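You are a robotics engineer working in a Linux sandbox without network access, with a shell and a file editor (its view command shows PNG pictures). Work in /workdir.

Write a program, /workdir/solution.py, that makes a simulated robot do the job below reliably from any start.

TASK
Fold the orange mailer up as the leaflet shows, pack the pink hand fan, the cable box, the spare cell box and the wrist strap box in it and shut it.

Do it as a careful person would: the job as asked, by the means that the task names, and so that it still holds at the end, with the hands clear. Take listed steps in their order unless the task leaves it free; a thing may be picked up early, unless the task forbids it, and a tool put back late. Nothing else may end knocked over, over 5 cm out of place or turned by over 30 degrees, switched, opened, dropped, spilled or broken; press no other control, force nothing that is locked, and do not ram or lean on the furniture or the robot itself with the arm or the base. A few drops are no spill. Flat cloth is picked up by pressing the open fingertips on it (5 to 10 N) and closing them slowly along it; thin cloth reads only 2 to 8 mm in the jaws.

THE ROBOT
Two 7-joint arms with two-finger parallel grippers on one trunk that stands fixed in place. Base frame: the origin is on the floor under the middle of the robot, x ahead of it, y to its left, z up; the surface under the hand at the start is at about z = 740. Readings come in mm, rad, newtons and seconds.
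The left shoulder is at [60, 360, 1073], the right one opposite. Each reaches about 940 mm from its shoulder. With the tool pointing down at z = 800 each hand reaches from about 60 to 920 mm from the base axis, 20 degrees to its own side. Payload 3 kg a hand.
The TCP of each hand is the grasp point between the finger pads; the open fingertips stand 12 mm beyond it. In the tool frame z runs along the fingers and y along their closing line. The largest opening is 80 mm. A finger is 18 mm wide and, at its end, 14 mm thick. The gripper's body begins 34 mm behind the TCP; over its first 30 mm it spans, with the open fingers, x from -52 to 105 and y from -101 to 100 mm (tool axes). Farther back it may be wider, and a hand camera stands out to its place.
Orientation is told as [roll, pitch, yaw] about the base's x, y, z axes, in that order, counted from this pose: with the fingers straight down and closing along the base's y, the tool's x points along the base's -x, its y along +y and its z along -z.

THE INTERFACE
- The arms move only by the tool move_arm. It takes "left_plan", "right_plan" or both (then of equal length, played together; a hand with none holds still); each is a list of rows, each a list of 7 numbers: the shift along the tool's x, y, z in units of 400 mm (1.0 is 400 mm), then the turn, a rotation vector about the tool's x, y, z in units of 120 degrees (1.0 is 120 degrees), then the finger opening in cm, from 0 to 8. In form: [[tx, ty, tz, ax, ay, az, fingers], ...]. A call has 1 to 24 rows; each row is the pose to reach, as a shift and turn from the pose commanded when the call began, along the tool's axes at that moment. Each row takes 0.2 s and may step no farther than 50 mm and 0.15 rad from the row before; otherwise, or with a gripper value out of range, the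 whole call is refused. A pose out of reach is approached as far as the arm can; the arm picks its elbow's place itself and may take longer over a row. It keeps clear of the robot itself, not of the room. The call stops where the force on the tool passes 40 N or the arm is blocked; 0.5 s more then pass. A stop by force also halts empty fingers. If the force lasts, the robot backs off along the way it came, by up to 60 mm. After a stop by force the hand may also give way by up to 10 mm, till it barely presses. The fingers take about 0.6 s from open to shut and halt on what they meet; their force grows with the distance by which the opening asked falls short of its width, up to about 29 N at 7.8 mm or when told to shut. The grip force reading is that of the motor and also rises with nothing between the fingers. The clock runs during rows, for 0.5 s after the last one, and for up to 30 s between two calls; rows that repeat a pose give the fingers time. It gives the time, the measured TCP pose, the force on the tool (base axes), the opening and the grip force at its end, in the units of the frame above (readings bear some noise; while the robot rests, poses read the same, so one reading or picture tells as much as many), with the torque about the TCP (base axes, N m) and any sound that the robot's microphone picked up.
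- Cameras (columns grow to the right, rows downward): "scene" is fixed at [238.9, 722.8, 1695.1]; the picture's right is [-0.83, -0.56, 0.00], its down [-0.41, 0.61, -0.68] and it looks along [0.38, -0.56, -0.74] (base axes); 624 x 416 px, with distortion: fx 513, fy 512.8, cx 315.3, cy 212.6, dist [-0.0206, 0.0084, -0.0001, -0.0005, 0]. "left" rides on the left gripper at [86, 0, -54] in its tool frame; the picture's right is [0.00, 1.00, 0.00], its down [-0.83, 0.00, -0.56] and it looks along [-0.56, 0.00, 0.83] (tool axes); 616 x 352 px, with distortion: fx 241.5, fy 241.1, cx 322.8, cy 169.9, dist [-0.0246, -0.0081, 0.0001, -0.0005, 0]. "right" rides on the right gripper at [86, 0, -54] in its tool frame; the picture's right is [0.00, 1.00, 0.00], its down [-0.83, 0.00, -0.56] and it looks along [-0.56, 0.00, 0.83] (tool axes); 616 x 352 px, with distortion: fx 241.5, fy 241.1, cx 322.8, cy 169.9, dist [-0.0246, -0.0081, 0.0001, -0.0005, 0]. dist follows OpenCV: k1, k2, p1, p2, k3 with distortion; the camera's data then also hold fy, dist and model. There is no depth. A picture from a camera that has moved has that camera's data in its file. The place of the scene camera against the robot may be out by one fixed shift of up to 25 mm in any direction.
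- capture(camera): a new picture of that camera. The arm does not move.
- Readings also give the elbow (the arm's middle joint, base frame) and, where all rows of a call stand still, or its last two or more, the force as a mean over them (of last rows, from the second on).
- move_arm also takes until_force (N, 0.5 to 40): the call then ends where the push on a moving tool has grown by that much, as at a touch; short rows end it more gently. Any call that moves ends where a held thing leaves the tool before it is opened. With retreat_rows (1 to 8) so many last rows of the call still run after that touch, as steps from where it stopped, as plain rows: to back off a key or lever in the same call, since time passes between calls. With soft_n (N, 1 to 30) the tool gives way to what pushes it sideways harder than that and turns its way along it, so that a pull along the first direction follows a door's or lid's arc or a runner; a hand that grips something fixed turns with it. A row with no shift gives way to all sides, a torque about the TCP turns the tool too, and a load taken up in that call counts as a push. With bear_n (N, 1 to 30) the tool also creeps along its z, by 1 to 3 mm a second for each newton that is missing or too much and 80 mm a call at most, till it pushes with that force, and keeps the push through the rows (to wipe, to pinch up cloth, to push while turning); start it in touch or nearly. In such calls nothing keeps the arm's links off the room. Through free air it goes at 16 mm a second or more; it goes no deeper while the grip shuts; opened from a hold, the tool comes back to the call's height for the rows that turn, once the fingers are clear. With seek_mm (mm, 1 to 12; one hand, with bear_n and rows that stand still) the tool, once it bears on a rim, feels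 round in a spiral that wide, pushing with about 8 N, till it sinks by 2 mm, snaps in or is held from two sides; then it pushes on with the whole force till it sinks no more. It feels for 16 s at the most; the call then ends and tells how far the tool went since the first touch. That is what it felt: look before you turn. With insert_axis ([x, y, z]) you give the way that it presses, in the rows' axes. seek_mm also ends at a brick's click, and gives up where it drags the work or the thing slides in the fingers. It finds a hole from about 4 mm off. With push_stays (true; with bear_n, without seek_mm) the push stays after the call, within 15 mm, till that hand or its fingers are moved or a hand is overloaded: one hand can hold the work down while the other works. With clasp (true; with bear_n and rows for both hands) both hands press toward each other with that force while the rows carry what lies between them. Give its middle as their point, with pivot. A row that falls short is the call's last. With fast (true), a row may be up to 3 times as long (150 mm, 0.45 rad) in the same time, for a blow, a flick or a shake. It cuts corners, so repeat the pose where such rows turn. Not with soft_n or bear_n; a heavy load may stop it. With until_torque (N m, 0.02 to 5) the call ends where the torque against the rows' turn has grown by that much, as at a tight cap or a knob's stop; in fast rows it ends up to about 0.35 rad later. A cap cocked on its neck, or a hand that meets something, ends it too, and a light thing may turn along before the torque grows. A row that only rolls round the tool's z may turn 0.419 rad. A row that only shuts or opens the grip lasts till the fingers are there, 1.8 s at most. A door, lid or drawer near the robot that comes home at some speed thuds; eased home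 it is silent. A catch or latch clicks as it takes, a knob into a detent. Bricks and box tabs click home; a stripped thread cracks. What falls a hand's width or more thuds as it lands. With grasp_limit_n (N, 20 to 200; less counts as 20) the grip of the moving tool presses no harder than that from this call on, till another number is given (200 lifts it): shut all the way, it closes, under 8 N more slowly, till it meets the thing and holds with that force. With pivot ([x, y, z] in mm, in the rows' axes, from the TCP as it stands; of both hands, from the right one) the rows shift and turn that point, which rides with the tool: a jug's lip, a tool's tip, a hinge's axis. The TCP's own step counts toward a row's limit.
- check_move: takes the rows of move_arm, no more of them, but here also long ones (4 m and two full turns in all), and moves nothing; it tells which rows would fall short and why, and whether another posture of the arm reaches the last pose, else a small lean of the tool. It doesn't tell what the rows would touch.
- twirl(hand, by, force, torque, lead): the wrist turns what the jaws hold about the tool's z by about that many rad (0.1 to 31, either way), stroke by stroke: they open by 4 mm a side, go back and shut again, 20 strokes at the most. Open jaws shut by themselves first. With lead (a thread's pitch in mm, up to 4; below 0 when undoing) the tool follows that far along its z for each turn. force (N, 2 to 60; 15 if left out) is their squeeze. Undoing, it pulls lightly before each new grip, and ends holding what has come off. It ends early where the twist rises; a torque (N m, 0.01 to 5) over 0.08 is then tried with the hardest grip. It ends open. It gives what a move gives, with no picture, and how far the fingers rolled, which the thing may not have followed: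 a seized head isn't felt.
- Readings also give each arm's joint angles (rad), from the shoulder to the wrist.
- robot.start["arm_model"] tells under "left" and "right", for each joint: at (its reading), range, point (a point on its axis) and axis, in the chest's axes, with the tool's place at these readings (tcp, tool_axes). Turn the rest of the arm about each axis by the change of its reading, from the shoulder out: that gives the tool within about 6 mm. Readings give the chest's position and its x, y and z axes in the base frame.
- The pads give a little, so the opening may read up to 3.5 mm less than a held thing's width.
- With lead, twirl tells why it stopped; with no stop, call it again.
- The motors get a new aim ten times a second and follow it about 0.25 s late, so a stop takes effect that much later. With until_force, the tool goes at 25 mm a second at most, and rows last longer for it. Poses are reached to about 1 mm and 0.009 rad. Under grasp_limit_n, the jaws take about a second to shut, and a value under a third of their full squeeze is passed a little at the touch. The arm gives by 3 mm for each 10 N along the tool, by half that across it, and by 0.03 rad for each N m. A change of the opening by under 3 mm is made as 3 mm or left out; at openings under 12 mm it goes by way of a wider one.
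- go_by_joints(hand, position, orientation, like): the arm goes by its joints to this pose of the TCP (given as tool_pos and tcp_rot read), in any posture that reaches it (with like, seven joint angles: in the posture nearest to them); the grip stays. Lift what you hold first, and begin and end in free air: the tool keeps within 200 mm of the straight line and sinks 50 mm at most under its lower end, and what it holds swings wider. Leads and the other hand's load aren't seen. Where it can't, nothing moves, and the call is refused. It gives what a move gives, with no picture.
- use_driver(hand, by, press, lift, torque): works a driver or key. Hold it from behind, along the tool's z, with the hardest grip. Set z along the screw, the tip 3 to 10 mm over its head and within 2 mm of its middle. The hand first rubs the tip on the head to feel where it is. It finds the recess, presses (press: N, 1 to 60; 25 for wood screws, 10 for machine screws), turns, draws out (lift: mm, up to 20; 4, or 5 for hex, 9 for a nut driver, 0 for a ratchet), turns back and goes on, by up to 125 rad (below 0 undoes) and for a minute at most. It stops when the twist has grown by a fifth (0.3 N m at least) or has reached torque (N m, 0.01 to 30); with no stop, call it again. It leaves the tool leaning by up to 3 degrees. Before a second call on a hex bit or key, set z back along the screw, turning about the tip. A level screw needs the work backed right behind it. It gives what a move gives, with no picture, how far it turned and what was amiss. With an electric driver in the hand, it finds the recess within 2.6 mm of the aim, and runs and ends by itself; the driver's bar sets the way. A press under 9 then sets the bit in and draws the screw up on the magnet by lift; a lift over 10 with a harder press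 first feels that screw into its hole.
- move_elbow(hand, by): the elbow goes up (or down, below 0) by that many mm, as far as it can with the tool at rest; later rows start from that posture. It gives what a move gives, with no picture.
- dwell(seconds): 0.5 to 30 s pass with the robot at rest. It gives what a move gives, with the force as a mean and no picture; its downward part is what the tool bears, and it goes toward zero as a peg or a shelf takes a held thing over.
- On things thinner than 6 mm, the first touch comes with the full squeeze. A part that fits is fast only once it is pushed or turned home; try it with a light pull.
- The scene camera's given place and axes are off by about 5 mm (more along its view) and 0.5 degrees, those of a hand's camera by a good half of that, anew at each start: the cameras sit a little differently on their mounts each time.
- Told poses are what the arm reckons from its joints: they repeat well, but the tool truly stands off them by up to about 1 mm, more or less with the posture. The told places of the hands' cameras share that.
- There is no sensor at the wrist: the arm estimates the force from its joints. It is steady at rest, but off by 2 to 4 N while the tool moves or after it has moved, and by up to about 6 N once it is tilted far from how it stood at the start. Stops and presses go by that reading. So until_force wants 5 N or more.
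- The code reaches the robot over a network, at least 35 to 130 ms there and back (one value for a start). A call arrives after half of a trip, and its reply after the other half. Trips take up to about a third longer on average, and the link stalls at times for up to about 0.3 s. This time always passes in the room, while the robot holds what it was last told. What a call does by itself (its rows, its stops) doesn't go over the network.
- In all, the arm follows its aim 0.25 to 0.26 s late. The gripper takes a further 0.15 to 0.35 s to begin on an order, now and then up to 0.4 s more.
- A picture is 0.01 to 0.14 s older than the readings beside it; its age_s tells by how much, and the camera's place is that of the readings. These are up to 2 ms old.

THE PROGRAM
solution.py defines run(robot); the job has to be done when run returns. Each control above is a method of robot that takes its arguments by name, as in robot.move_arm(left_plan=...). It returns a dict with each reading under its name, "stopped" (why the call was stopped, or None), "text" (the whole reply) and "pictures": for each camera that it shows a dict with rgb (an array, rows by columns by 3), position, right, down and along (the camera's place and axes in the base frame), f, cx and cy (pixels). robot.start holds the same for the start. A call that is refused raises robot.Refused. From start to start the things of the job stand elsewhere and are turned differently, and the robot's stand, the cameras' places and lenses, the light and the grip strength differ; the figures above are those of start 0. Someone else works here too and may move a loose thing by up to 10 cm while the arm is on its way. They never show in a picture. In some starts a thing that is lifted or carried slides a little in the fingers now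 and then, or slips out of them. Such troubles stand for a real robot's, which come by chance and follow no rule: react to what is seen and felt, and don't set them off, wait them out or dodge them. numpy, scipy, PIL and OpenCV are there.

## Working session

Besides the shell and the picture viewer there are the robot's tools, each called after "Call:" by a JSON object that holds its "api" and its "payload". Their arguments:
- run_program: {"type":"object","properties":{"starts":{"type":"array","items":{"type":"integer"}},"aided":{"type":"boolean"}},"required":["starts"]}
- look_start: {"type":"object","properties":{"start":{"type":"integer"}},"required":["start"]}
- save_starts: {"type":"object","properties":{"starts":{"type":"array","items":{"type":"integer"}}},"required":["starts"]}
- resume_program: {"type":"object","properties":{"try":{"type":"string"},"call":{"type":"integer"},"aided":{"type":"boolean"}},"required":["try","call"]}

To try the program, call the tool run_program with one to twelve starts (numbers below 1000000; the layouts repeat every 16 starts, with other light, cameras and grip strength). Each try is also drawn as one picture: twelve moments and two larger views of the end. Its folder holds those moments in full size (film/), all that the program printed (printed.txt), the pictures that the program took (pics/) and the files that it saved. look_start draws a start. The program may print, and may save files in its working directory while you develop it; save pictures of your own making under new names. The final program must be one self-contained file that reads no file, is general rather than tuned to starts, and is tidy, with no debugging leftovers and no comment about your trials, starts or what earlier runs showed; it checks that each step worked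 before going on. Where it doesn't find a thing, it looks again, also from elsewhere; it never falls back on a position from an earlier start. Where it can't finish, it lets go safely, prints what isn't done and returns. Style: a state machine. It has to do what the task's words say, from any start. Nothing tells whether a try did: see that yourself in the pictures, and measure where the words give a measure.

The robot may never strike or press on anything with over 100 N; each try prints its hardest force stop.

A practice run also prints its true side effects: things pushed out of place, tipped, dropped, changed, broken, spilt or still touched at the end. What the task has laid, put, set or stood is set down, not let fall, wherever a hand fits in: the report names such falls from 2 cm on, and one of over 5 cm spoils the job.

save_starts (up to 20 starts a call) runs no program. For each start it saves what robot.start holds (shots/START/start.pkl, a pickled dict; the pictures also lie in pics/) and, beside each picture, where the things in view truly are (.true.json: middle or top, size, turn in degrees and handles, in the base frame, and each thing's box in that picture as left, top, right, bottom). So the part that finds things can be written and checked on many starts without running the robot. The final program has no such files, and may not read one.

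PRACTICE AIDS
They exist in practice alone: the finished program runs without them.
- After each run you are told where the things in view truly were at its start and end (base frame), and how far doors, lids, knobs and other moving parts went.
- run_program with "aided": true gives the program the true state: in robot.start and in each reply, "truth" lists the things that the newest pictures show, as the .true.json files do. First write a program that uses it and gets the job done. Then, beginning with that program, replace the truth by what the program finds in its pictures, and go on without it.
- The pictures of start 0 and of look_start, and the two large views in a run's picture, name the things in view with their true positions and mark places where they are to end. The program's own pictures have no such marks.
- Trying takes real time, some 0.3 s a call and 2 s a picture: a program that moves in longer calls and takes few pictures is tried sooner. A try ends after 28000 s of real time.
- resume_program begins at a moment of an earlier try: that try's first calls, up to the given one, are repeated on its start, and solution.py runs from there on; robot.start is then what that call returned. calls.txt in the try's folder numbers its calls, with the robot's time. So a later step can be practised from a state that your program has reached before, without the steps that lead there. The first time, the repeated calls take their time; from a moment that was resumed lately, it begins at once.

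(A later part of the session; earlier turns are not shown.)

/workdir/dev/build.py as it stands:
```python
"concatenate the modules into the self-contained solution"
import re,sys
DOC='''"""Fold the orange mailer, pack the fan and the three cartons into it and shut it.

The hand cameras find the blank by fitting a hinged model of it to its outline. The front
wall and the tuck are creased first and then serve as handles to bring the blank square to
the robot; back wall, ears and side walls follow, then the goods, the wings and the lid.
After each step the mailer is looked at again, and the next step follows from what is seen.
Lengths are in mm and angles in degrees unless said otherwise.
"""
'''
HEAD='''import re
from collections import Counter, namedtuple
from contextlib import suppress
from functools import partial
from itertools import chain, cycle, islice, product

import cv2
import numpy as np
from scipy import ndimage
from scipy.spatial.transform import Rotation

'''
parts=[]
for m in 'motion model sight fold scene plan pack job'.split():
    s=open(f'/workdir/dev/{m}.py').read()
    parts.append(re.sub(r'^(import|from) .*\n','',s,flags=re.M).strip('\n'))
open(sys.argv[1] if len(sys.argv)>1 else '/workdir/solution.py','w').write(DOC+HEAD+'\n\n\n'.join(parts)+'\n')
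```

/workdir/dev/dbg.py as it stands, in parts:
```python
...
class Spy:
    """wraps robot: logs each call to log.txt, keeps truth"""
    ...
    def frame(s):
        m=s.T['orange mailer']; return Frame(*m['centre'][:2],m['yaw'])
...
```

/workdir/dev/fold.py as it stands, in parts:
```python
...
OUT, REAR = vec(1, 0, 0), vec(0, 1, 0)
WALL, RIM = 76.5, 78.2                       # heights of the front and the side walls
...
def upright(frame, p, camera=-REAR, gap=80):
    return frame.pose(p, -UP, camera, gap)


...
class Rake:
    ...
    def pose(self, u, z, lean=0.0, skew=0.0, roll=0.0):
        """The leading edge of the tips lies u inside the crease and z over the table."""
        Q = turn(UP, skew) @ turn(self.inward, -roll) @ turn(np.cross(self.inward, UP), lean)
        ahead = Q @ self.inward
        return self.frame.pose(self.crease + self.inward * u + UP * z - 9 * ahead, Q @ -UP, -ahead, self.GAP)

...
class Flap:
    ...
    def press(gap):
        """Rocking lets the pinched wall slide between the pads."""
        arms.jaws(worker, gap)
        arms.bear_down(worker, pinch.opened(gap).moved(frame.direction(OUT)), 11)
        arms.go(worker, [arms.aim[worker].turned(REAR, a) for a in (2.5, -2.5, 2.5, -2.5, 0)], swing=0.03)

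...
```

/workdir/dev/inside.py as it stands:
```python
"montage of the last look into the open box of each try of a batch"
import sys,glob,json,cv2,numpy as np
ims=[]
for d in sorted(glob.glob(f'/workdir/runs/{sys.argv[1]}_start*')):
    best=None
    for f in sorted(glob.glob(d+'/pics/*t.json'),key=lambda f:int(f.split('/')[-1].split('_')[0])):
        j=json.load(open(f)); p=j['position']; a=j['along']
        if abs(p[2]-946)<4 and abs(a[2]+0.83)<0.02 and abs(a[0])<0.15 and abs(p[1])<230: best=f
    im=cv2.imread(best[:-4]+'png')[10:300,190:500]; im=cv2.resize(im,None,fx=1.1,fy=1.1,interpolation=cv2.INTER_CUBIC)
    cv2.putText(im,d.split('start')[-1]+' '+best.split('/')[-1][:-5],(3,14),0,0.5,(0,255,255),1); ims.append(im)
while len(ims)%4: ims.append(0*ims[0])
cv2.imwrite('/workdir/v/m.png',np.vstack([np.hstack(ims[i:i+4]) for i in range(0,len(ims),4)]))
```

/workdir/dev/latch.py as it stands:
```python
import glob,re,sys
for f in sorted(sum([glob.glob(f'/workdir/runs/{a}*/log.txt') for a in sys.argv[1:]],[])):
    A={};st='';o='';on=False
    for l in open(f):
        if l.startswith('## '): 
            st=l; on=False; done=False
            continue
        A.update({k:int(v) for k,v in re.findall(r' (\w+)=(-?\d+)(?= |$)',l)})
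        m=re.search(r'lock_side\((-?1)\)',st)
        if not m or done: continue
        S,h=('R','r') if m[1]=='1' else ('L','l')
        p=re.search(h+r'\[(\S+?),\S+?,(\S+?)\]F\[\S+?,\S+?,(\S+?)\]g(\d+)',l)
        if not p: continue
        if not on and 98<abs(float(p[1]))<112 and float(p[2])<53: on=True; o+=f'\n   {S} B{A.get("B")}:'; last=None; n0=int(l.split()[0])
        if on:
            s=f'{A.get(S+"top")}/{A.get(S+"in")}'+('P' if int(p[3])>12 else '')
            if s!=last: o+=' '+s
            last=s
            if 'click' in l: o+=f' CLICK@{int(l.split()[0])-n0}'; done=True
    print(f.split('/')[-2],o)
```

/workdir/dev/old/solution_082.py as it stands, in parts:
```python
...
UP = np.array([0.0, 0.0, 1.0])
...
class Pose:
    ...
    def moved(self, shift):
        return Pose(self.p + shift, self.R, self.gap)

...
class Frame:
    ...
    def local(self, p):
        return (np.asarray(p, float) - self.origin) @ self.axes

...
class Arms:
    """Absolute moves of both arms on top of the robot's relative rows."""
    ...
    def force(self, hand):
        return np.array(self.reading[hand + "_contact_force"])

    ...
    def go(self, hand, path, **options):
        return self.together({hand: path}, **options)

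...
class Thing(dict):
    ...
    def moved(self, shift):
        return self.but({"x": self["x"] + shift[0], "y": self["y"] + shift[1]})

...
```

Call:
{"api": "run_program", "payload": {"starts": [133,2003,98,5001,6004,7005]}}

```text
start 133: the program ran to its end; ended at 989 s after 525 calls; force stops 0; side effects: none; picture: runs/082_start133/film.png
truly, at the start (base frame, mm): orange mailer middle [456.0, -127.0, 741.0], turned -53.0 degrees; pink hand fan middle [479.0, 262.0, 765.0], turned -13.0 degrees; orange mailer inside top [460.0, -124.0, 743.0], turned -53.0 degrees; cable box middle [478.0, -395.0, 750.0], turned 32.0 degrees; spare cell box middle [384.0, -424.0, 752.0], turned 145.0 degrees; wrist strap box middle [610.0, -498.0, 749.0], turned -165.0 degrees; orange mailer back wall middle [542.0, -63.0, 741.0], turned to -0.0 degrees (shut 90.0, open 0.0); orange mailer lid middle [626.0, 0.0, 741.0], turned to -0.0 degrees (shut 90.0, open 0.0); orange mailer left back ear middle [456.0, 50.0, 741.0], turned to 0.0 degrees (shut 90.0, open 0.0); orange mailer left lid wing middle [549.0, 105.0, 741.0], turned to 0.0 degrees (shut 90.0, open 0.0); orange mailer left outer wall middle [366.0, -6.0, 741.0], turned to -0.0 degrees (shut 90.0, open 0.0); orange mailer right back ear middle [625.0, -177.0, 741.0], turned to 0.0 degrees (shut 90.0, open 0.0); orange mailer right lid wing middle [705.0, -104.0, 741.0], turned to 0.0 degrees (shut 90.0, open 0.0); orange mailer left wall top middle [342.0, 27.0, 741.0], turned to 0.0 degrees (shut 90.0, open 0.0); orange mailer tuck flap middle [707.0, 60.0, 741.0], turned to -0.0 degrees (shut 90.0, open 0.0); orange mailer right outer wall middle [547.0, -248.0, 741.0], turned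 to -0.0 degrees (shut 90.0, open 0.0)
truly, at the end (base frame, mm): orange mailer right wall top middle [494.0, -142.0, 817.0], turned to 89.1 degrees (shut 90.0, open 0.0); orange mailer left wall top middle [498.0, 78.0, 816.0], turned to 93.4 degrees (shut 90.0, open 0.0); orange mailer right outer wall middle [494.0, -146.0, 779.0], turned to 89.6 degrees (shut 90.0, open 0.0); orange mailer left outer wall middle [498.0, 81.0, 779.0], turned to 89.7 degrees (shut 90.0, open 0.0); orange mailer right inner wall middle [495.0, -138.0, 780.0], turned to 90.4 degrees (shut 90.0, open 0.0); orange mailer left lid wing middle [499.0, 70.0, 786.0], turned to 89.2 degrees (shut 90.0, open 0.0); orange mailer left inner wall middle [498.0, 74.0, 779.0], turned to 86.0 degrees (shut 90.0, open 0.0); orange mailer lid middle [497.0, -32.0, 814.0], turned to 91.3 degrees (shut 90.0, open 0.0); mailer leaflet middle [809.0, 394.0, 873.0], turned -87.0 degrees; orange mailer front wall middle [427.0, -31.0, 779.0], turned to 89.3 degrees (shut 90.0, open 0.0); blue cell middle [613.0, 576.0, 776.0], turned -93.0 degrees
truly, parts that move: orange mailer back wall turns from 90 (shut) to 0 (open) degrees: -0 at the start, -0 to 146.6 on the way, 90.6 at the end; orange mailer lid turns from 90 (shut) to 0 (open) degrees: -0 at the start, -1.3 to 91.4 on the way, 91.3 at the end; orange mailer left back ear turns from 90 (shut) to 0 (open) degrees: 0 at the start, -25.2 to 140.5 on the way, 89.6 at the end; orange mailer left lid wing turns from 90 (shut) to 0 (open) degrees: 0 at the start, 0 to 145.5 on the way, 89.2 at the end; orange mailer left outer wall turns from 90 (shut) to 0 (open) degrees: -0 at the start, -0 to 90.3 on the way, 89.7 at the end; orange mailer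 right back ear turns from 90 (shut) to 0 (open) degrees: 0 at the start, -25.2 to 142.2 on the way, 89.6 at the end; orange mailer right lid wing turns from 90 (shut) to 0 (open) degrees: 0 at the start, 0 to 144.5 on the way, 89.2 at the end; orange mailer left wall top turns from 90 (shut) to 0 (open) degrees: 0 at the start, 0 to 99.4 on the way, 93.4 at the end

start 2003: the program ran to its end; ended at 1060 s after 589 calls; force stops 0; side effects: none; picture: runs/082_start2003/film.png
truly, at the start (base frame, mm): orange mailer middle [529.0, -70.0, 741.0], turned -80.0 degrees; pink hand fan middle [519.0, 318.0, 765.0], turned 23.0 degrees; orange mailer inside top [533.0, -69.0, 743.0], turned -80.0 degrees; cable box middle [405.0, -319.0, 750.0], turned 150.0 degrees; spare cell box middle [495.0, -412.0, 752.0], turned -121.0 degrees; wrist strap box middle [686.0, -330.0, 749.0], turned -100.0 degrees; orange mailer left outer wall middle [502.0, 79.0, 741.0], turned to 0.0 degrees (shut 90.0, open 0.0); orange mailer left wall top middle [495.0, 119.0, 741.0], turned to 0.0 degrees (shut 90.0, open 0.0); orange mailer left front ear middle [401.0, 50.0, 741.0], turned to -0.0 degrees (shut 90.0, open 0.0); orange mailer left inner wall middle [488.0, 159.0, 741.0], turned to 0.0 degrees (shut 90.0, open 0.0); orange mailer left back ear middle [608.0, 88.0, 741.0], turned to 0.0 degrees (shut 90.0, open 0.0); orange mailer front wall middle [425.0, -89.0, 741.0], turned to 0.0 degrees (shut 90.0, open 0.0); orange mailer back wall middle [634.0, -51.0, 741.0], turned to -0.0 degrees (shut 90.0, open 0.0); orange mailer right front ear middle [451.0, -228.0, 741.0], turned to -0.0 degrees (shut 90.0, open 0.0); orange mailer right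 inner wall middle [571.0, -298.0, 741.0], turned to 0.0 degrees (shut 90.0, open 0.0); orange mailer right wall top middle [564.0, -258.0, 741.0], turned to 0.0 degrees (shut 90.0, open 0.0)
truly, at the end (base frame, mm): orange mailer left wall top middle [499.0, 89.0, 817.0], turned to 88.9 degrees (shut 90.0, open 0.0); orange mailer right wall top middle [500.0, -132.0, 817.0], turned to 88.0 degrees (shut 90.0, open 0.0); orange mailer left outer wall middle [499.0, 92.0, 779.0], turned to 89.6 degrees (shut 90.0, open 0.0); orange mailer right outer wall middle [500.0, -135.0, 779.0], turned to 89.6 degrees (shut 90.0, open 0.0); orange mailer left lid wing middle [499.0, 81.0, 786.0], turned to 89.2 degrees (shut 90.0, open 0.0); orange mailer left inner wall middle [499.0, 85.0, 780.0], turned to 90.6 degrees (shut 90.0, open 0.0); orange mailer right inner wall middle [500.0, -128.0, 780.0], turned to 91.4 degrees (shut 90.0, open 0.0); orange mailer lid middle [500.0, -22.0, 814.0], turned to 91.0 degrees (shut 90.0, open 0.0); mailer leaflet middle [829.0, 387.0, 873.0], turned -92.0 degrees; blue cell middle [613.0, 576.0, 776.0], turned -93.0 degrees; orange mailer front wall middle [430.0, -22.0, 779.0], turned to 89.3 degrees (shut 90.0, open 0.0); blue cell middle [613.0, 644.0, 776.0], turned -85.0 degrees
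truly, parts that move: orange mailer left outer wall turns from 90 (shut) to 0 (open) degrees: 0 at the start, 0 to 90.3 on the way, 89.6 at the end; orange mailer left wall top turns from 90 (shut) to 0 (open) degrees: 0 at the start, 0 to 99.5 on the way, 88.9 at the end; orange mailer left front ear turns from 90 (shut) to 0 (open) degrees: -0 at the start, -21.8 to 146.5 on the way, 89.6 at the end; orange mailer left inner wall turns from 90 (shut) to 0 (open) degrees: 0 at the start, 0 to 109 on the way, 90.6 at the end; orange mailer left back ear turns from 90 (shut) to 0 (open) degrees: 0 at the start, -23.1 to 141.9 on the way, 89.6 at the end; orange mailer front wall turns from 90 (shut) to 0 (open) degrees: 0 at the start, 0 to 144.5 on the way, 89.3 at the end; orange mailer back wall turns from 90 (shut) to 0 (open) degrees: -0 at the start, -0 to 145.9 on the way, 90.9 at the end; orange mailer right front ear turns from 90 (shut) to 0 (open) degrees: -0 at the start, -21.8 to 147.1 on the way, 89.6 at the end
Backing off: the edge slipped off the fingers
Backing off: the edge slipped off the fingers

start 98: the program ran to its end; ended at 971 s after 502 calls; force stops 0; side effects: none; picture: runs/082_start98/film.png
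truly, at the start (base frame, mm): orange mailer middle [527.0, -2.0, 741.0], turned -83.0 degrees; pink hand fan middle [553.0, 292.0, 765.0], turned 5.0 degrees; orange mailer inside top [531.0, -2.0, 743.0], turned -83.0 degrees; cable box middle [605.0, -384.0, 750.0], turned 115.0 degrees; spare cell box middle [510.0, -324.0, 752.0], turned -164.0 degrees; wrist strap box middle [711.0, -302.0, 749.0], turned 172.0 degrees; orange mailer right inner wall middle [556.0, -232.0, 741.0], turned to 0.0 degrees (shut 90.0, open 0.0); orange mailer right wall top middle [551.0, -192.0, 741.0], turned to 0.0 degrees (shut 90.0, open 0.0); orange mailer right outer wall middle [546.0, -152.0, 741.0], turned to 0.0 degrees (shut 90.0, open 0.0); orange mailer left outer wall middle [509.0, 148.0, 741.0], turned to 0.0 degrees (shut 90.0, open 0.0); orange mailer left wall top middle [503.0, 188.0, 741.0], turned to 0.0 degrees (shut 90.0, open 0.0); orange mailer right back ear middle [649.0, -129.0, 741.0], turned to 0.0 degrees (shut 90.0, open 0.0); orange mailer left inner wall middle [498.0, 228.0, 741.0], turned to 0.0 degrees (shut 90.0, open 0.0); orange mailer right front ear middle [441.0, -155.0, 741.0], turned to -0.0 degrees (shut 90.0, open 0.0); orange mailer left back ear middle [614.0, 151.0, 741.0], turned to 0.0 degrees (shut 90.0, open 0.0); orange mailer left front ear middle [405.0, 125.0, 741.0], turned to -0.0 degrees (shut 90.0, open 0.0)
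truly, at the end (base frame, mm): orange mailer left wall top middle [498.0, 136.0, 817.0], turned to 90.1 degrees (shut 90.0, open 0.0); orange mailer right wall top middle [493.0, -85.0, 816.0], turned to 93.3 degrees (shut 90.0, open 0.0); orange mailer left outer wall middle [498.0, 139.0, 779.0], turned to 89.6 degrees (shut 90.0, open 0.0); orange mailer right outer wall middle [493.0, -88.0, 779.0], turned to 89.7 degrees (shut 90.0, open 0.0); orange mailer left lid wing middle [498.0, 128.0, 786.0], turned to 89.2 degrees (shut 90.0, open 0.0); orange mailer left inner wall middle [497.0, 132.0, 779.0], turned to 89.3 degrees (shut 90.0, open 0.0); orange mailer right inner wall middle [493.0, -81.0, 779.0], turned to 86.2 degrees (shut 90.0, open 0.0); orange mailer lid middle [496.0, 25.0, 814.0], turned to 91.0 degrees (shut 90.0, open 0.0); orange mailer front wall middle [426.0, 27.0, 779.0], turned to 89.2 degrees (shut 90.0, open 0.0); thumb nut middle [503.0, 625.0, 750.0], turned -85.0 degrees; orange bush middle [570.0, 626.0, 748.0], turned -91.0 degrees; blue cell middle [713.0, 626.0, 776.0], turned -93.0 degrees; mailer leaflet middle [908.0, 425.0, 873.0], turned -86.0 degrees
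truly, parts that move: orange mailer right inner wall turns from 90 (shut) to 0 (open) degrees: 0 at the start, 0 to 109 on the way, 86.2 at the end; orange mailer right wall top turns from 90 (shut) to 0 (open) degrees: 0 at the start, 0 to 94.2 on the way, 93.3 at the end; orange mailer right outer wall turns from 90 (shut) to 0 (open) degrees: 0 at the start, -0.7 to 90.3 on the way, 89.7 at the end; orange mailer left outer wall turns from 90 (shut) to 0 (open) degrees: 0 at the start, 0 to 90.3 on the way, 89.6 at the end; orange mailer left wall top turns from 90 (shut) to 0 (open) degrees: 0 at the start, -0.1 to 99.5 on the way, 90.1 at the end; orange mailer right back ear turns from 90 (shut) to 0 (open) degrees: 0 at the start, -23.9 to 144 on the way, 89.6 at the end; orange mailer left inner wall turns from 90 (shut) to 0 (open) degrees: 0 at the start, -0.1 to 109.2 on the way, 89.3 at the end; orange mailer right front ear turns from 90 (shut) to 0 (open) degrees: -0 at the start, -20.3 to 146 on the way, 89.6 at the end

start 5001: the program ran to its end; ended at 1027 s after 522 calls; force stops 0; side effects: none; picture: runs/082_start5001/film.png
truly, at the start (base frame, mm): orange mailer middle [528.0, -112.0, 741.0], turned 47.0 degrees; pink hand fan middle [613.0, 361.0, 765.0], turned 32.0 degrees; orange mailer inside top [526.0, -110.0, 743.0], turned 47.0 degrees; cable box middle [598.0, -365.0, 750.0], turned 81.0 degrees; spare cell box middle [684.0, -410.0, 752.0], turned 109.0 degrees; wrist strap box middle [705.0, -336.0, 749.0], turned -9.0 degrees; orange mailer left front ear middle [509.0, -288.0, 741.0], turned to -0.0 degrees (shut 90.0, open 0.0); orange mailer left wall top middle [398.0, -253.0, 741.0],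 turned to 0.0 degrees (shut 90.0, open 0.0); orange mailer left inner wall middle [370.0, -282.0, 741.0], turned to 0.0 degrees (shut 90.0, open 0.0); orange mailer left outer wall middle [426.0, -223.0, 741.0], turned to 0.0 degrees (shut 90.0, open 0.0); orange mailer right inner wall middle [687.0, 58.0, 741.0], turned to 0.0 degrees (shut 90.0, open 0.0); orange mailer right wall top middle [659.0, 28.0, 741.0], turned to 0.0 degrees (shut 90.0, open 0.0); orange mailer right outer wall middle [631.0, -2.0, 741.0], turned to -0.0 degrees (shut 90.0, open 0.0); orange mailer front wall middle [606.0, -185.0, 741.0], turned to 0.0 degrees (shut 90.0, open 0.0); orange mailer right back ear middle [548.0, 63.0, 741.0], turned to 0.0 degrees (shut 90.0, open 0.0); orange mailer left back ear middle [355.0, -144.0, 741.0], turned to 0.0 degrees (shut 90.0, open 0.0)
truly, at the end (base frame, mm): orange mailer right wall top middle [474.0, -152.0, 817.0], turned to 87.6 degrees (shut 90.0, open 0.0); orange mailer left wall top middle [486.0, 68.0, 816.0], turned to 93.1 degrees (shut 90.0, open 0.0); orange mailer left outer wall middle [486.0, 71.0, 779.0], turned to 89.7 degrees (shut 90.0, open 0.0); orange mailer right outer wall middle [474.0, -156.0, 779.0], turned to 89.6 degrees (shut 90.0, open 0.0); orange mailer left lid wing middle [487.0, 60.0, 786.0], turned to 89.2 degrees (shut 90.0, open 0.0); orange mailer right inner wall middle [474.0, -148.0, 780.0], turned to 91.9 degrees (shut 90.0, open 0.0); orange mailer lid middle [481.0, -42.0, 814.0], turned to 91.3 degrees (shut 90.0, open 0.0); orange mailer front wall middle [411.0, -38.0, 779.0], turned to 89.3 degrees (shut 90.0, open 0.0); mailer leaflet middle [881.0, 347.0, 873.0], turned -99.0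 degrees
truly, parts that move: orange mailer left front ear turns from 90 (shut) to 0 (open) degrees: -0 at the start, -23.2 to 146 on the way, 89.6 at the end; orange mailer left wall top turns from 90 (shut) to 0 (open) degrees: 0 at the start, 0 to 99.6 on the way, 93.1 at the end; orange mailer left inner wall turns from 90 (shut) to 0 (open) degrees: 0 at the start, 0 to 109.9 on the way, 86.4 at the end; orange mailer left outer wall turns from 90 (shut) to 0 (open) degrees: 0 at the start, 0 to 90.3 on the way, 89.7 at the end; orange mailer right inner wall turns from 90 (shut) to 0 (open) degrees: 0 at the start, 0 to 119.8 on the way, 91.9 at the end; orange mailer right wall top turns from 90 (shut) to 0 (open) degrees: 0 at the start, 0 to 88.9 on the way, 87.6 at the end; orange mailer right outer wall turns from 90 (shut) to 0 (open) degrees: -0 at the start, -0 to 90.3 on the way, 89.6 at the end; orange mailer front wall turns from 90 (shut) to 0 (open) degrees: 0 at the start, 0 to 145 on the way, 89.3 at the end
Backing off: stopped in row 11 (right hand): the force on the tool changed by as much as was asked; the commanded pose now lies on the row's line, as far along as the tool got

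start 6004: the program ran to its end; ended at 1102 s after 599 calls; force stops 2, the hardest at 57 N; side effects: none; picture: runs/082_start6004/film.png
truly, at the start (base frame, mm): orange mailer middle [568.0, -195.0, 741.0], turned 26.0 degrees; pink hand fan middle [511.0, 243.0, 765.0], turned -5.0 degrees; orange mailer inside top [566.0, -192.0, 743.0], turned 26.0 degrees; cable box middle [355.0, -462.0, 750.0], turned -136.0 degrees; spare cell box middle [483.0, -420.0, 752.0], turned 161.0 degrees; wrist strap box middle [550.0, -507.0, 749.0], turned -84.0 degrees; orange mailer right lid wing middle [593.0, 53.0, 741.0], turned to 0.0 degrees (shut 90.0, open 0.0); orange mailer right back ear middle [649.0, -39.0, 741.0], turned to 0.0 degrees (shut 90.0, open 0.0); orange mailer lid middle [476.0, -5.0, 741.0], turned to 0.0 degrees (shut 90.0, open 0.0); orange mailer back wall middle [521.0, -99.0, 741.0], turned to -0.0 degrees (shut 90.0, open 0.0); orange mailer tuck flap middle [432.0, 86.0, 741.0], turned to -0.0 degrees (shut 90.0, open 0.0); orange mailer right outer wall middle [704.0, -130.0, 741.0], turned to 0.0 degrees (shut 90.0, open 0.0); orange mailer right wall top middle [741.0, -112.0, 741.0], turned to 0.0 degrees (shut 90.0, open 0.0); orange mailer left lid wing middle [358.0, -61.0, 741.0], turned to 0.0 degrees (shut 90.0, open 0.0); orange mailer right inner wall middle [777.0, -94.0, 741.0], turned to 0.0 degrees (shut 90.0, open 0.0); orange mailer left front ear middle [486.0, -351.0, 741.0], turned to -0.0 degrees (shut 90.0, open 0.0)
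truly, at the end (base frame, mm): orange mailer left wall top middle [440.0, 43.0, 817.0], turned to 89.7 degrees (shut 90.0, open 0.0); orange mailer right wall top middle [442.0, -177.0, 817.0], turned to 89.1 degrees (shut 90.0, open 0.0); orange mailer left outer wall middle [440.0, 47.0, 779.0], turned to 89.6 degrees (shut 90.0, open 0.0); orange mailer right outer wall middle [442.0, -181.0, 779.0], turned to 89.6 degrees (shut 90.0, open 0.0); orange mailer left lid wing middle [441.0, 35.0, 786.0], turned to 89.2 degrees (shut 90.0, open 0.0); orange mailer left inner wall middle [440.0, 39.0, 780.0], turned to 89.8 degrees (shut 90.0, open 0.0); orange mailer right inner wall middle [442.0, -173.0, 780.0], turned to 90.3 degrees (shut 90.0, open 0.0); mailer leaflet middle [778.0, 336.0, 873.0], turned -100.0 degrees; orange mailer lid middle [442.0, -67.0, 814.0], turned to 91.2 degrees (shut 90.0, open 0.0); orange mailer tuck flap middle [375.0, -68.0, 778.0], turned to 88.5 degrees (shut 90.0, open 0.0); orange mailer front wall middle [372.0, -68.0, 779.0], turned to 89.4 degrees (shut 90.0, open 0.0); blue cell middle [563.0, 576.0, 776.0], turned -93.0 degrees
truly, parts that move: orange mailer right lid wing turns from 90 (shut) to 0 (open) degrees: 0 at the start, 0 to 146.4 on the way, 89.2 at the end; orange mailer right back ear turns from 90 (shut) to 0 (open) degrees: 0 at the start, -21.9 to 141.9 on the way, 89.6 at the end; orange mailer lid turns from 90 (shut) to 0 (open) degrees: 0 at the start, -1.1 to 91.2 on the way, 91.2 at the end; orange mailer back wall turns from 90 (shut) to 0 (open) degrees: -0 at the start, -0 to 145.4 on the way, 90.8 at the end; orange mailer tuck flap turns from 90 (shut) to 0 (open) degrees: -0 at the start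, -44.7 to 121.9 on the way, 88.5 at the end; orange mailer right outer wall turns from 90 (shut) to 0 (open) degrees: 0 at the start, 0 to 90.3 on the way, 89.6 at the end; orange mailer right wall top turns from 90 (shut) to 0 (open) degrees: 0 at the start, 0 to 98.4 on the way, 89.1 at the end; orange mailer left lid wing turns from 90 (shut) to 0 (open) degrees: 0 at the start, 0 to 144.7 on the way, 89.2 at the end
Backing off: stopped in row 4 (right hand): the held thing left the tool; the commanded pose is now the measured one

start 7005: the program ran to its end; ended at 1177 s after 709 calls; force stops 0; side effects: none; picture: runs/082_start7005/film.png
truly, at the start (base frame, mm): orange mailer middle [695.0, -172.0, 741.0], turned 66.0 degrees; pink hand fan middle [522.0, 263.0, 765.0], turned -37.0 degrees; orange mailer inside top [692.0, -170.0, 743.0], turned 66.0 degrees; cable box middle [438.0, -464.0, 750.0], turned -165.0 degrees; spare cell box middle [740.0, -499.0, 752.0], turned -100.0 degrees; wrist strap box middle [646.0, -516.0, 749.0], turned 93.0 degrees; orange mailer right back ear middle [656.0, 0.0, 741.0], turned to 0.0 degrees (shut 90.0, open 0.0); orange mailer right lid wing middle [553.0, 33.0, 741.0], turned to 0.0 degrees (shut 90.0, open 0.0); orange mailer left inner wall middle [602.0, -385.0, 741.0], turned to 0.0 degrees (shut 90.0, open 0.0); orange mailer left back ear middle [542.0, -259.0, 741.0], turned to 0.0 degrees (shut 90.0, open 0.0); orange mailer back wall middle [598.0, -129.0, 741.0], turned to -0.0 degrees (shut 90.0, open 0.0); orange mailer left lid wing middle [448.0, -206.0, 741.0], turned to 0.0 degrees (shut 90.0, open 0.0); orange mailer lid middle [502.0, -87.0, 741.0], turned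 to 0.0 degrees (shut 90.0, open 0.0); orange mailer right outer wall middle [756.0, -34.0, 741.0], turned to 0.0 degrees (shut 90.0, open 0.0); orange mailer left wall top middle [618.0, -348.0, 741.0], turned to 0.0 degrees (shut 90.0, open 0.0); orange mailer right wall top middle [772.0, 4.0, 741.0], turned to 0.0 degrees (shut 90.0, open 0.0)
truly, at the end (base frame, mm): orange mailer left wall top middle [506.0, 84.0, 816.0], turned to 92.8 degrees (shut 90.0, open 0.0); orange mailer right wall top middle [501.0, -136.0, 817.0], turned to 81.3 degrees (shut 90.0, open 0.0); orange mailer left outer wall middle [506.0, 88.0, 779.0], turned to 89.7 degrees (shut 90.0, open 0.0); orange mailer left lid wing middle [506.0, 77.0, 786.0], turned to 89.2 degrees (shut 90.0, open 0.0); orange mailer right outer wall middle [501.0, -139.0, 779.0], turned to 89.7 degrees (shut 90.0, open 0.0); orange mailer left inner wall middle [506.0, 81.0, 779.0], turned to 86.7 degrees (shut 90.0, open 0.0); orange mailer right inner wall middle [501.0, -132.0, 781.0], turned to 98.1 degrees (shut 90.0, open 0.0); orange mailer lid middle [504.0, -26.0, 814.0], turned to 91.0 degrees (shut 90.0, open 0.0); orange mailer front wall middle [434.0, -24.0, 779.0], turned to 89.3 degrees (shut 90.0, open 0.0); blue cell middle [663.0, 576.0, 776.0], turned -93.0 degrees; mailer leaflet middle [917.0, 332.0, 873.0], turned -88.0 degrees
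truly, parts that move: orange mailer right back ear turns from 90 (shut) to 0 (open) degrees: 0 at the start, -21.3 to 140.5 on the way, 89.6 at the end; orange mailer right lid wing turns from 90 (shut) to 0 (open) degrees: 0 at the start, 0 to 143 on the way, 89.3 at the end; orange mailer left inner wall turns from 90 (shut) to 0 (open) degrees: 0 at the start, 0 to 109.7 on the way, 86.7 at the end; orange mailer left back ear turns from 90 (shut) to 0 (open) degrees: 0 at the start, -21.3 to 140.7 on the way, 89.6 at the end; orange mailer back wall turns from 90 (shut) to 0 (open) degrees: -0 at the start, -0 to 145.2 on the way, 91 at the end; orange mailer left lid wing turns from 90 (shut) to 0 (open) degrees: 0 at the start, 0 to 147 on the way, 89.2 at the end; orange mailer lid turns from 90 (shut) to 0 (open) degrees: 0 at the start, -1.7 to 91 on the way, 91 at the end; orange mailer right outer wall turns from 90 (shut) to 0 (open) degrees: 0 at the start, 0 to 90.3 on the way, 89.7 at the end
Backing off: the wrist strap box is no longer there
Backing off: stopped in row 7 (right hand): the held thing left the tool; the commanded pose is now the measured one
Backing off: stopped in row 6 (right hand): the held thing left the tool; the commanded pose is now the measured one
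Backing off: stopped in row 12 (right hand): the held thing left the tool; the commanded pose is now the measured one
```

```bash
cd /workdir; python dev/inside.py 082; awk '{printf "%s:%s%s ", $1, int($2), substr($4,1,1)=="m"?(substr($4,6,1)=="e"?"E":""):substr($4,1,3)}' runs/082_start7005/calls.txt | cut -d' ' -f185-330; echo; python dev/latch.py 079; cat dev/plan.py; cat dev/lay.py; head -c 600 dev/t8.py dev/t9.py
```

```text
185:371E 186:373 187:377 188:377cap 189:377cap 190:378 191:381go_ 192:382 193:382cap 194:382cap 195:385 196:385cap 197:387 198:389E 199:390 200:391 201:392 202:394 203:396 204:397 205:399 206:400 207:401 208:403 209:407 210:409dwe 211:412 212:412cap 213:416 214:420 215:422 216:424 217:426 218:429 219:432 220:433 221:435 222:436 223:436 224:438 225:439 226:441 227:442 228:444 229:447 230:448 231:450 232:452 233:454 234:457 235:459 236:460 237:461 238:463 239:466 240:468 241:468 242:470 243:472 244:473 245:474 246:475 247:476 248:478E 249:479 250:483 251:483cap 252:483cap 253:484 254:486go_ 255:487 256:487cap 257:487cap 258:490 259:490cap 260:491 261:493E 262:494 263:495 264:497 265:498 266:501 267:502 268:504 269:506 270:508 271:511 272:514dwe 273:517 274:517cap 275:520 276:524 277:527 278:528 279:530 280:533 281:536 282:537 283:538 284:540 285:541 286:543 287:545 288:546 289:548 290:551 291:552 292:554 293:557 294:558 295:560 296:562 297:564 298:567 299:569 300:572 301:575 302:576 303:577 304:578 305:581 306:582 307:583 308:584 309:585 310:587E 311:589 312:592 313:592cap 314:592cap 315:594 316:596go_ 317:599go_ 318:600 319:600cap 320:600cap 321:602 322:603 323:604 324:604cap 325:606 326:606cap 327:607 328:609 329:610 330:615

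079_start110 
   R B83: 70/86 72/97 72/109 72/109P 81/99P CLICK@7
   L B88: 99/56 95/68 89/76 89/71 85/81 86/76 79/89 81/82 78/91 76/94P 76/95P 76/103 81/100P CLICK@16
079_start111 
   R B81: 55/100 55/110 55/112 56/112 59/120 60/119P 69/111P 69/111 69/111P 80/100P CLICK@14
   L B88: 99/57 96/67 88/77 90/72 81/87 82/81 76/94 80/85 74/96 72/101P 72/103 77/103 82/99P CLICK@16
079_start112 
   R B82: 58/98 58/108 59/108
   R B81: 49/106 52/114 51/117
   R B80: 53/121 53/118 58/121 60/120P 62/118 64/116P 71/109P 71/109 68/112 72/108P 81/99P CLICK@15
   L B88: 99/54 98/65 91/74 91/69 80/88 85/79 76/95 81/84 76/94 74/97P 73/107 81/99P CLICK@17
079_start113 
   R B82: 59/98 60/107
   R B82: 52/104 54/112 56/112 60/120 60/120P 69/111P 69/111 70/111P 80/100P CLICK@14
   L B88: 99/57 95/68 84/83 87/76 72/100 77/90 77/102 84/96P CLICK@10
079_start114 
   R B82: 58/98 58/108 60/108
   R B82: 49/105 52/113 52/116
   R B82: 47/107 48/109 52/115 55/113 59/120 59/120P 61/118P 61/118 64/116P 72/108P 72/108 64/116 69/111P 80/100P CLICK@19
   L B88: 100/56 97/66 90/76 82/87 70/107 70/109 70/109P 76/104 80/100P CLICK@16
079_start115 
   R B83: 71/84 72/97 69/111 76/104P 83/97P CLICK@8
   L B88: 99/57 97/66 90/75 88/71 83/85 85/77 80/89 82/81 78/92 76/95P 74/98P 73/100 73/94 70/106 77/94 70/105 76/94 71/102 70/107P 72/107 69/110 69/110P 70/110 80/100P CLICK@31
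079_start116 
   R B82: 60/96 60/107 61/107
   R B81: 52/104 54/112 60/120 60/120P 72/108P 77/103 80/100P CLICK@12
   L B88: 99/56 97/66 91/74 91/69 84/82 86/75 81/88 83/80 77/93 75/96P 75/98P 75/105 81/100P CLICK@16
079_start117 
   R B83: 73/83 75/94 69/111 73/107P 82/98P CLICK@7
   L B88: 100/56 98/65 89/76 91/70 81/86 85/78 74/97 82/85 72/108 81/99P CLICK@11
079_start118 
   R B83: 70/85 72/98 70/110 70/110P 80/100P CLICK@7
   L B88: 98/57 97/66 90/75 90/69 83/84 86/76 81/87 82/81 78/90 78/92P 71/104P 73/107 81/100P CLICK@16
079_start119 
   R B82: 58/97 58/99 58/109 61/118 61/118P 67/113P 68/112 68/112P 80/100P CLICK@14
   L B88: 99/56 98/65 88/78 71/103 69/110 86/94P CLICK@9
from itertools import chain, islice, product
from scene import *
# ---------------------------------------------------------------- planning
# A zone is a list of boxes, in the mailer's frame, that the card or the hands will pass through.

MARGIN = 12.0
MIDDLE = vec(0, 59, 0)                       # the blank's centre of mass, and the centre of its turns


def space(half_width, y0, y1, underside=0):
    return vec(-half_width, min(y0, y1), underside), vec(half_width, max(y0, y1), 1000)


STATION_ZONE = [space(100, 0, 350), space(175, -145, 272), space(262, -165, 185), space(310, -50, 50),
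                space(335, -105, 105, 45), space(410, -25, 25, 40), space(430, -105, 175, 90), space(110, 0, 385, 90)]


def clearance(boxes, points):
    """How far each point stays from the nearest box; below 0 inside one."""
    low, high = np.moveaxis(np.array(boxes), 1, 0)
    return np.maximum(low - points[:, None], points[:, None] - high).max(2).min(1)


def hand_parts(gap):
    """Boxes in the tool frame around fingers, body, socket and camera, and the room above them."""
    return [((-9, -gap / 2 - 15, -40), (9, gap / 2 + 15, TIP)), ((-31, -101, -300), (31, 101, -34)),
            ((-52, -18, -300), (0, 18, -45)), ((0, -16, -300), (105, 16, -47))]


def card_zone(mailer):
    return [(low, vec(*high[:2], 1000)) for low, high in mailer.bounds()]


def flap_zone(mailer, flap):
    def beyond(distance):
        return flap.crease - flap.inward[1] * (flap.length + distance)

    return card_zone(mailer) + [space(60, 0, beyond(32)), space(120, 0, beyond(75), 45), space(45, 0, beyond(135), 40)]


def slide_zone(mailer, flap):
    return card_zone(mailer) + [space(130, flap.crease - 105, flap.crease + 105, 80)]


class Planner:
    """Chooses where the mailer is worked on, how it gets there and where goods wait."""

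    def __init__(self, scene):
        self.scene, self.mailer, self.ground = scene, scene.mailer, scene.ground
        self.clouds = {name: good.cloud() for name, good in scene.goods.items()}

    def in_the_way(self, zone, frames):
        return [name for name, cloud in self.clouds.items()
                if any(clearance(zone, frame.local(cloud)).min() < MARGIN for frame in frames)]

    def hindrance(self, zone, frames):
        """A cost in mm of travel for goods to clear away, and for nearing other things or the table's edge."""
        room = np.array([min(clearance(zone, frame.local(self.ground.obstacles)).min(initial=99) - 25,
                             frame.point(MIDDLE)[0] - self.ground.edge - 55) for frame in frames])
        return 60 * len(self.in_the_way(zone, frames)) - 20 * np.minimum(room, 0).sum()

    def station(self):
        """The place, square to the robot, where the box is erected, packed and shut."""
        frames = [Frame(x, y, -90, 1 if y <= 0 else -1) for x in range(440, 541, 10) for y in range(-90, 61, 10)]
        frames = [f for f in frames if spare_reach(f.worker, tuck_grip(f, 0, 97)) > 5]
        return min(frames, key=lambda f: abs(f.x - 505) + abs(f.y) / 2 + 10 * max(0, self.ground.edge + 85 - f.x)
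                   + self.hindrance(STATION_ZONE, [f]))

    def can_fold(self, flap, frame, spare):
        pin = flap.pinned(frame)
        return (frame.side * frame.direction(flap.inward)[1] > -0.2 and pin.p[0] > self.ground.edge + 20 + spare
                and all(comfortable(frame.worker, flap.raked(frame, a), spare) for a in (30, 10, flap.overbend))
                and comfortable(frame.helper, pin, spare))

    def place_to_fold(self, flap, station):
        """A place where this flap can be raised, not far off the way to the station."""
        ends = self.mailer.frame(), station

        def travel(frame):
            return sum(np.hypot(np.linalg.norm(frame.point(MIDDLE) - end.point(MIDDLE)), 3 * wrap(frame.yaw - end.yaw))
                       for end in ends)

        frames = [Frame(x, y, yaw, side) for x in range(380, 641, 20) for y in range(-200, 161, 30)
                  for yaw in range(-180, 180, 12) for side in SIDES]
        workable = islice((f for f in sorted(frames, key=travel) if self.can_fold(flap, f, 35)), 120)
        zone = flap_zone(self.mailer, flap)
        return sorted(workable, key=lambda f: travel(f) + self.hindrance(zone, [f]))

    def route(self, handles, goals):
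        """The handle, the side of its hand's camera and the frames on the way to the first goal that can be had."""
        start = self.mailer.frame()
        for goal in goals:
            spin, shift = wrap(goal.yaw - start.yaw), goal.point(MIDDLE) - start.point(MIDDLE)
            routes = []
            for detour in product((0, -40, 40, -80, 80), repeat=2):
                frames = []
                for t in np.linspace(0, 1, 9):
                    middle = start.point(MIDDLE) + t * shift + sind(180 * t) * vec(*detour, 0)
                    frames.append(Frame(*(middle - turn(UP, start.yaw + t * spin) @ MIDDLE)[:2], start.yaw + t * spin))
                routes += [(np.hypot(*detour) + self.hindrance(slide_zone(self.mailer, flap), frames), flap, frames)
                           for flap in handles]
            for _, flap, frames in sorted(routes, key=lambda route: route[0]):
                own_side = -1 if frames[4].point((0, flap.crease, 0))[1] > 0 else 1
                for side, camera in product((own_side, -own_side), SIDES):
                    mirrored = [frame.on(side) for frame in frames]
                    if all(comfortable(f.worker, flap.handle(f, camera, 86), 8) for f in mirrored):
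                        return flap, camera, mirrored
        raise StepFailed("the mailer can't be brought into reach")

    def crowding(self, pose, points, room):
        """By how much a hand at this pose would come nearer to the points than it should."""
        return max(0, room - clearance(hand_parts(pose.gap), (points - pose.p) @ pose.R).min(initial=room))

    def grip(self, name, place=None):
        """The best way to take one of the goods, as (hand, grip, pose); grips fit for packing come first."""
        good, choices = place or self.scene.goods[name], []
        others = np.vstack([self.mailer.cloud(), *(cloud for other, cloud in self.clouds.items() if other != name)])
        hand = HANDS[int(good["y"] < self.mailer["y"])]
        for grip, play, lean in product(good.grips(), (28, 12), (0, 12, -12, 24, -24)):
            pose = good.frame().pose(grip.tips, leaning(grip.camera, lean), grip.camera, min(80, grip.width + play))
            if comfortable(hand, pose, 0) and not self.crowding(pose, others, 3):
                grip = grip._replace(packs=grip.packs and not lean)
                rank = self.crowding(pose, self.ground.obstacles, 3), not grip.packs, abs(lean), -play, pose.R[0, 0]
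                choices.append((rank, hand, grip, pose))
        return min(choices, key=lambda choice: choice[0], default=(None,) * 4)[1:]

    def parking(self, name, hand, pose, claims):
        """The nearest place for one of the goods outside all claims, each a zone with its frames,
        and the pose there of the hand that holds it."""
        good, card = self.scene.goods[name], self.mailer.bounds()
        others = [(other.bounds(), other.frame()) for other in self.scene.goods.values() if other is not good]

        def held(place):
            return Pose(place.frame().point(good.frame().local(pose.p)), turn(UP, place["yaw"] - good["yaw"]) @ pose.R, pose.gap)

        def is_free(place):
            if not comfortable(hand, held(place), 10):
                return False
            cloud = place.frame().point(good.frame().local(self.clouds[name]))
            on_the_way = np.vstack([t * cloud + (1 - t) * self.clouds[name] for t in (0.4, 0.7)])
            return (self.ground.is_free(cloud, 30)
                    and all(clearance(zone, frame.local(cloud)).min() > 2 * MARGIN for zone, frames in claims for frame in frames)
                    and all(clearance(bounds, frame.local(cloud)).min() > 3 * MARGIN for bounds, frame in others)
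                    and clearance(card, self.mailer.frame().local(on_the_way)).min() > MARGIN
                    and not self.crowding(held(place), self.ground.obstacles, MARGIN))

        def is_handy(place):
            taker, grip, taking = self.grip(name, place)
            return (grip and grip.packs and comfortable(taker, taking, 30)
                    and not self.crowding(taking, self.ground.obstacles, MARGIN))

        moves = product(range(-320, 321, 16), range(-320, 321, 16), range(-75, 76, 25))
        places = (good.moved(move).but({"yaw": good["yaw"] + move[2]}) for move in sorted(moves, key=np.linalg.norm))
        free = list(islice(filter(is_free, places), 200))
        for place in chain(filter(is_handy, free), free):
            return place, held(place)
        raise StepFailed(f"there is no free spot for the {name}")
from util import *
ims=[]
for i in range(16):
    s=start(i); p=s['pictures']['scene']
    im=ortho(p,(0,0,740),(0,-1,0),(1,0,0),(-750,750),(0,1200),res=4)
    for x in range(0,1201,200): cv2.line(im,(0,(1200-x)//4),(6,(1200-x)//4),(0,255,255),1)
    cv2.circle(im,(750//4,(1200-500)//4),3,(0,255,0),-1)
    m=truth(i)['orange mailer']
    cv2.putText(im,f"{i} {m['centre'][:2]} {m['yaw']}",(10,15),0,0.45,(0,255,255),1)
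    ims.append(im)
cv2.imwrite('/workdir/v/a.png',np.vstack([np.hstack(ims[k*4:k*4+4]) for k in range(4)]))
==> dev/t8.py <==
from shots import *
import sys
for run in ('062_start25','062_start26','062_start32','062_start33'):
    P=views(run,lambda p:('pack' in p['state'] or 'stow' in p['state']) and abs(p['tool'][0][2]-740-152)<2 and p['tool'][2]>78)
    for p in P:
        fr=p['M'].frame(); o=f"{run[-2:]} {p['n']}"
        for name in GOODS:
            g=find_good([p['v']],GOODS[name].but({'z':CARD}),lambda q:(np.abs(fr.local(q)[:2])<(105,68)).all(),whole=False,least=0.2)
            t=p['T'][NAMES.get(name,name)]; inside=(np.abs(fr.local(t['centre'])[:2])<(105,68)).all()
            if g: o+=f" {name[:5]} {agre
==> dev/t9.py <==
from shots import *
ims=[]
for p in views('068_start63',lambda p:314<p['n']<=321 and p['expected'] is not None): ims.append(overlay(p['v'],[p['M']]))
P=views('068_start68',lambda p:306<p['n']<328 or p['n'] in (499,500))
for p in P:
    nm='cable box' if p['n']>490 else 'hand fan'
    v=p['v']; t=p['T'][NAMES.get(nm,nm)]; g=find_good([v],GOODS[nm],lambda q:np.linalg.norm(q[:2]-p['tool'][0][:2])<170,whole=False,least=0.3)
    print(p['n'],np.round(p['tool'][0]),t['centre'],t['yaw'],g and (round(g['x']),round(g['y']),round(g['yaw']),g.get('offset'),float(round(agreement([v],g,12),2))))
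    if p["
```

View /workdir/v/m.png

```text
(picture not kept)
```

```bash
cd /workdir; cmp solution.py dev/old/solution_082.py && echo "final = 082"; cat > solution.py <<'E'
import sys
sys.path.insert(0,'/workdir/dev')
import job
from fold import *
from dbg import Spy
def run(robot):
    spy=Spy(robot); arms=Arms(spy); spy.capture(camera='right'); spy.capture(camera='left'); f=spy.frame()
    def show(tag):
        spy.capture(camera='left'); T=spy.T
        print(tag,[T['orange mailer '+n]['now'] for n in('right wall top','right inner wall','left wall top')],np.round(f.local(arms.pose('right').p),1),np.round(arms.force('right')),T['orange mailer']['centre'])
    show('start')
    touch=upright(f,(108,0,RIM),OUT,60)
    arms.go('right',touch.moved(50*UP))
    for d in (4,7,10):
        arms.press('right',touch,d); show(d); arms.go('right',touch.moved(10*UP),step=5); show('off')
    arms.go('right',touch.moved(80*UP))
E
```

```text
final = 082
```

Call:
{"api": "resume_program", "payload": {"try": "082_start7005", "call": 320, "aided": true}}

```text
start 7005: the program crashed; ended at 602 s after 4 calls; force stops 1, the hardest at 110 N; side effects: none; picture: runs/083_start7005/film.png
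truly, at the start (base frame, mm): orange mailer middle [695.0, -172.0, 741.0], turned 66.0 degrees; pink hand fan middle [522.0, 263.0, 765.0], turned -37.0 degrees; orange mailer inside top [692.0, -170.0, 743.0], turned 66.0 degrees; cable box middle [438.0, -464.0, 750.0], turned -165.0 degrees; spare cell box middle [740.0, -499.0, 752.0], turned -100.0 degrees; wrist strap box middle [646.0, -516.0, 749.0], turned 93.0 degrees; orange mailer right back ear middle [656.0, 0.0, 741.0], turned to 0.0 degrees (shut 90.0, open 0.0); orange mailer right lid wing middle [553.0, 33.0, 741.0], turned to 0.0 degrees (shut 90.0, open 0.0); orange mailer left inner wall middle [602.0, -385.0, 741.0], turned to 0.0 degrees (shut 90.0, open 0.0); orange mailer left back ear middle [542.0, -259.0, 741.0], turned to 0.0 degrees (shut 90.0, open 0.0); orange mailer back wall middle [598.0, -129.0, 741.0], turned to -0.0 degrees (shut 90.0, open 0.0); orange mailer left lid wing middle [448.0, -206.0, 741.0], turned to 0.0 degrees (shut 90.0, open 0.0); orange mailer lid middle [502.0, -87.0, 741.0], turned to 0.0 degrees (shut 90.0, open 0.0); orange mailer right outer wall middle [756.0, -34.0, 741.0], turned to 0.0 degrees (shut 90.0, open 0.0); orange mailer left wall top middle [618.0, -348.0, 741.0], turned to 0.0 degrees (shut 90.0, open 0.0); orange mailer right wall top middle [772.0, 4.0, 741.0], turned to 0.0 degrees (shut 90.0, open 0.0)
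truly, at the end (base frame, mm): orange mailer middle [504.0, -9.0, 741.0], turned -91.0 degrees; pink hand fan middle [633.0, 346.0, 765.0], turned -37.0 degrees; orange mailer inside top [508.0, -9.0, 743.0], turned -91.0 degrees; cable box middle [438.0, -464.0, 750.0], turned -165.0 degrees; spare cell box middle [740.0, -499.0, 752.0], turned -100.0 degrees; orange mailer right lid wing middle [571.0, -141.0, 885.0], turned to 0.5 degrees (shut 90.0, open 0.0); orange mailer right wall top middle [502.0, -119.0, 817.0], turned to 81.5 degrees (shut 90.0, open 0.0); orange mailer right outer wall middle [502.0, -122.0, 779.0], turned to 89.7 degrees (shut 90.0, open 0.0); orange mailer right inner wall middle [502.0, -115.0, 781.0], turned to 97.9 degrees (shut 90.0, open 0.0); orange mailer lid middle [574.0, -10.0, 884.0], turned to 0.8 degrees (shut 90.0, open 0.0); orange mailer tuck flap middle [572.0, -10.0, 985.0], turned to 3.2 degrees (shut 90.0, open 0.0); orange mailer back wall middle [573.0, -10.0, 779.0], turned to 89.3 degrees (shut 90.0, open 0.0); orange mailer left lid wing middle [576.0, 120.0, 885.0], turned to 0.1 degrees (shut 90.0, open 0.0); orange mailer front wall middle [435.0, -8.0, 779.0], turned to 89.3 degrees (shut 90.0, open 0.0); orange mailer left wall top middle [506.0, 101.0, 817.0], turned to 89.4 degrees (shut 90.0, open 0.0); orange mailer left inner wall middle [506.0, 98.0, 780.0], turned to 90.1 degrees (shut 90.0, open 0.0)
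truly, parts that move: orange mailer right back ear turns from 90 (shut) to 0 (open) degrees: 0 at the start, -21.3 to 140.5 on the way, 89.6 at the end; orange mailer right lid wing turns from 90 (shut) to 0 (open) degrees: 0 at the start, 0 to 0.5 on the way, 0.5 at the end; orange mailer left inner wall turns from 90 (shut) to 0 (open) degrees: 0 at the start, 0 to 109.7 on the way, 90.1 at the end; orange mailer left back ear turns from 90 (shut) to 0 (open) degrees: 0 at the start, -21.3 to 140.7 on the way, 89.6 at the end; orange mailer back wall turns from 90 (shut) to 0 (open) degrees: -0 at the start, -0 to 145.2 on the way, 89.3 at the end; orange mailer left lid wing turns from 90 (shut) to 0 (open) degrees: 0 at the start, 0 to 0.1 on the way, 0.1 at the end; orange mailer lid turns from 90 (shut) to 0 (open) degrees: 0 at the start, 0 to 8.9 on the way, 0.8 at the end; orange mailer right outer wall turns from 90 (shut) to 0 (open) degrees: 0 at the start, 0 to 90.3 on the way, 89.7 at the end
start [81.5, 97.9, 89.4] [302.7  23.1 271.6] [-1.  2.  1.] [504.0, -26.0, 741.0]
Traceback (most recent call last):
  File "solution.py", line 13, in run
    arms.go('right',touch.moved(50*UP))
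    ~~~~~~~^^^^^^^^^^^^^^^^^^^^^^^^^^^^
  File "/workdir/dev/motion.py", line 157, in go
    return self.together({hand: path}, **options)
           ~~~~~~~~~~~~~^^^^^^^^^^^^^^^^^^^^^^^^^
  File "/workdir/dev/motion.py", line 184, in together
    raise (OutOfReach if "out of reach" in stop else StepFailed)(stop)
motion.StepFailed: stopped in row 6 (right hand): the force on the tool passed its limit at 110 N (the readings are from after the stop); the commanded pose is now the measured one
```

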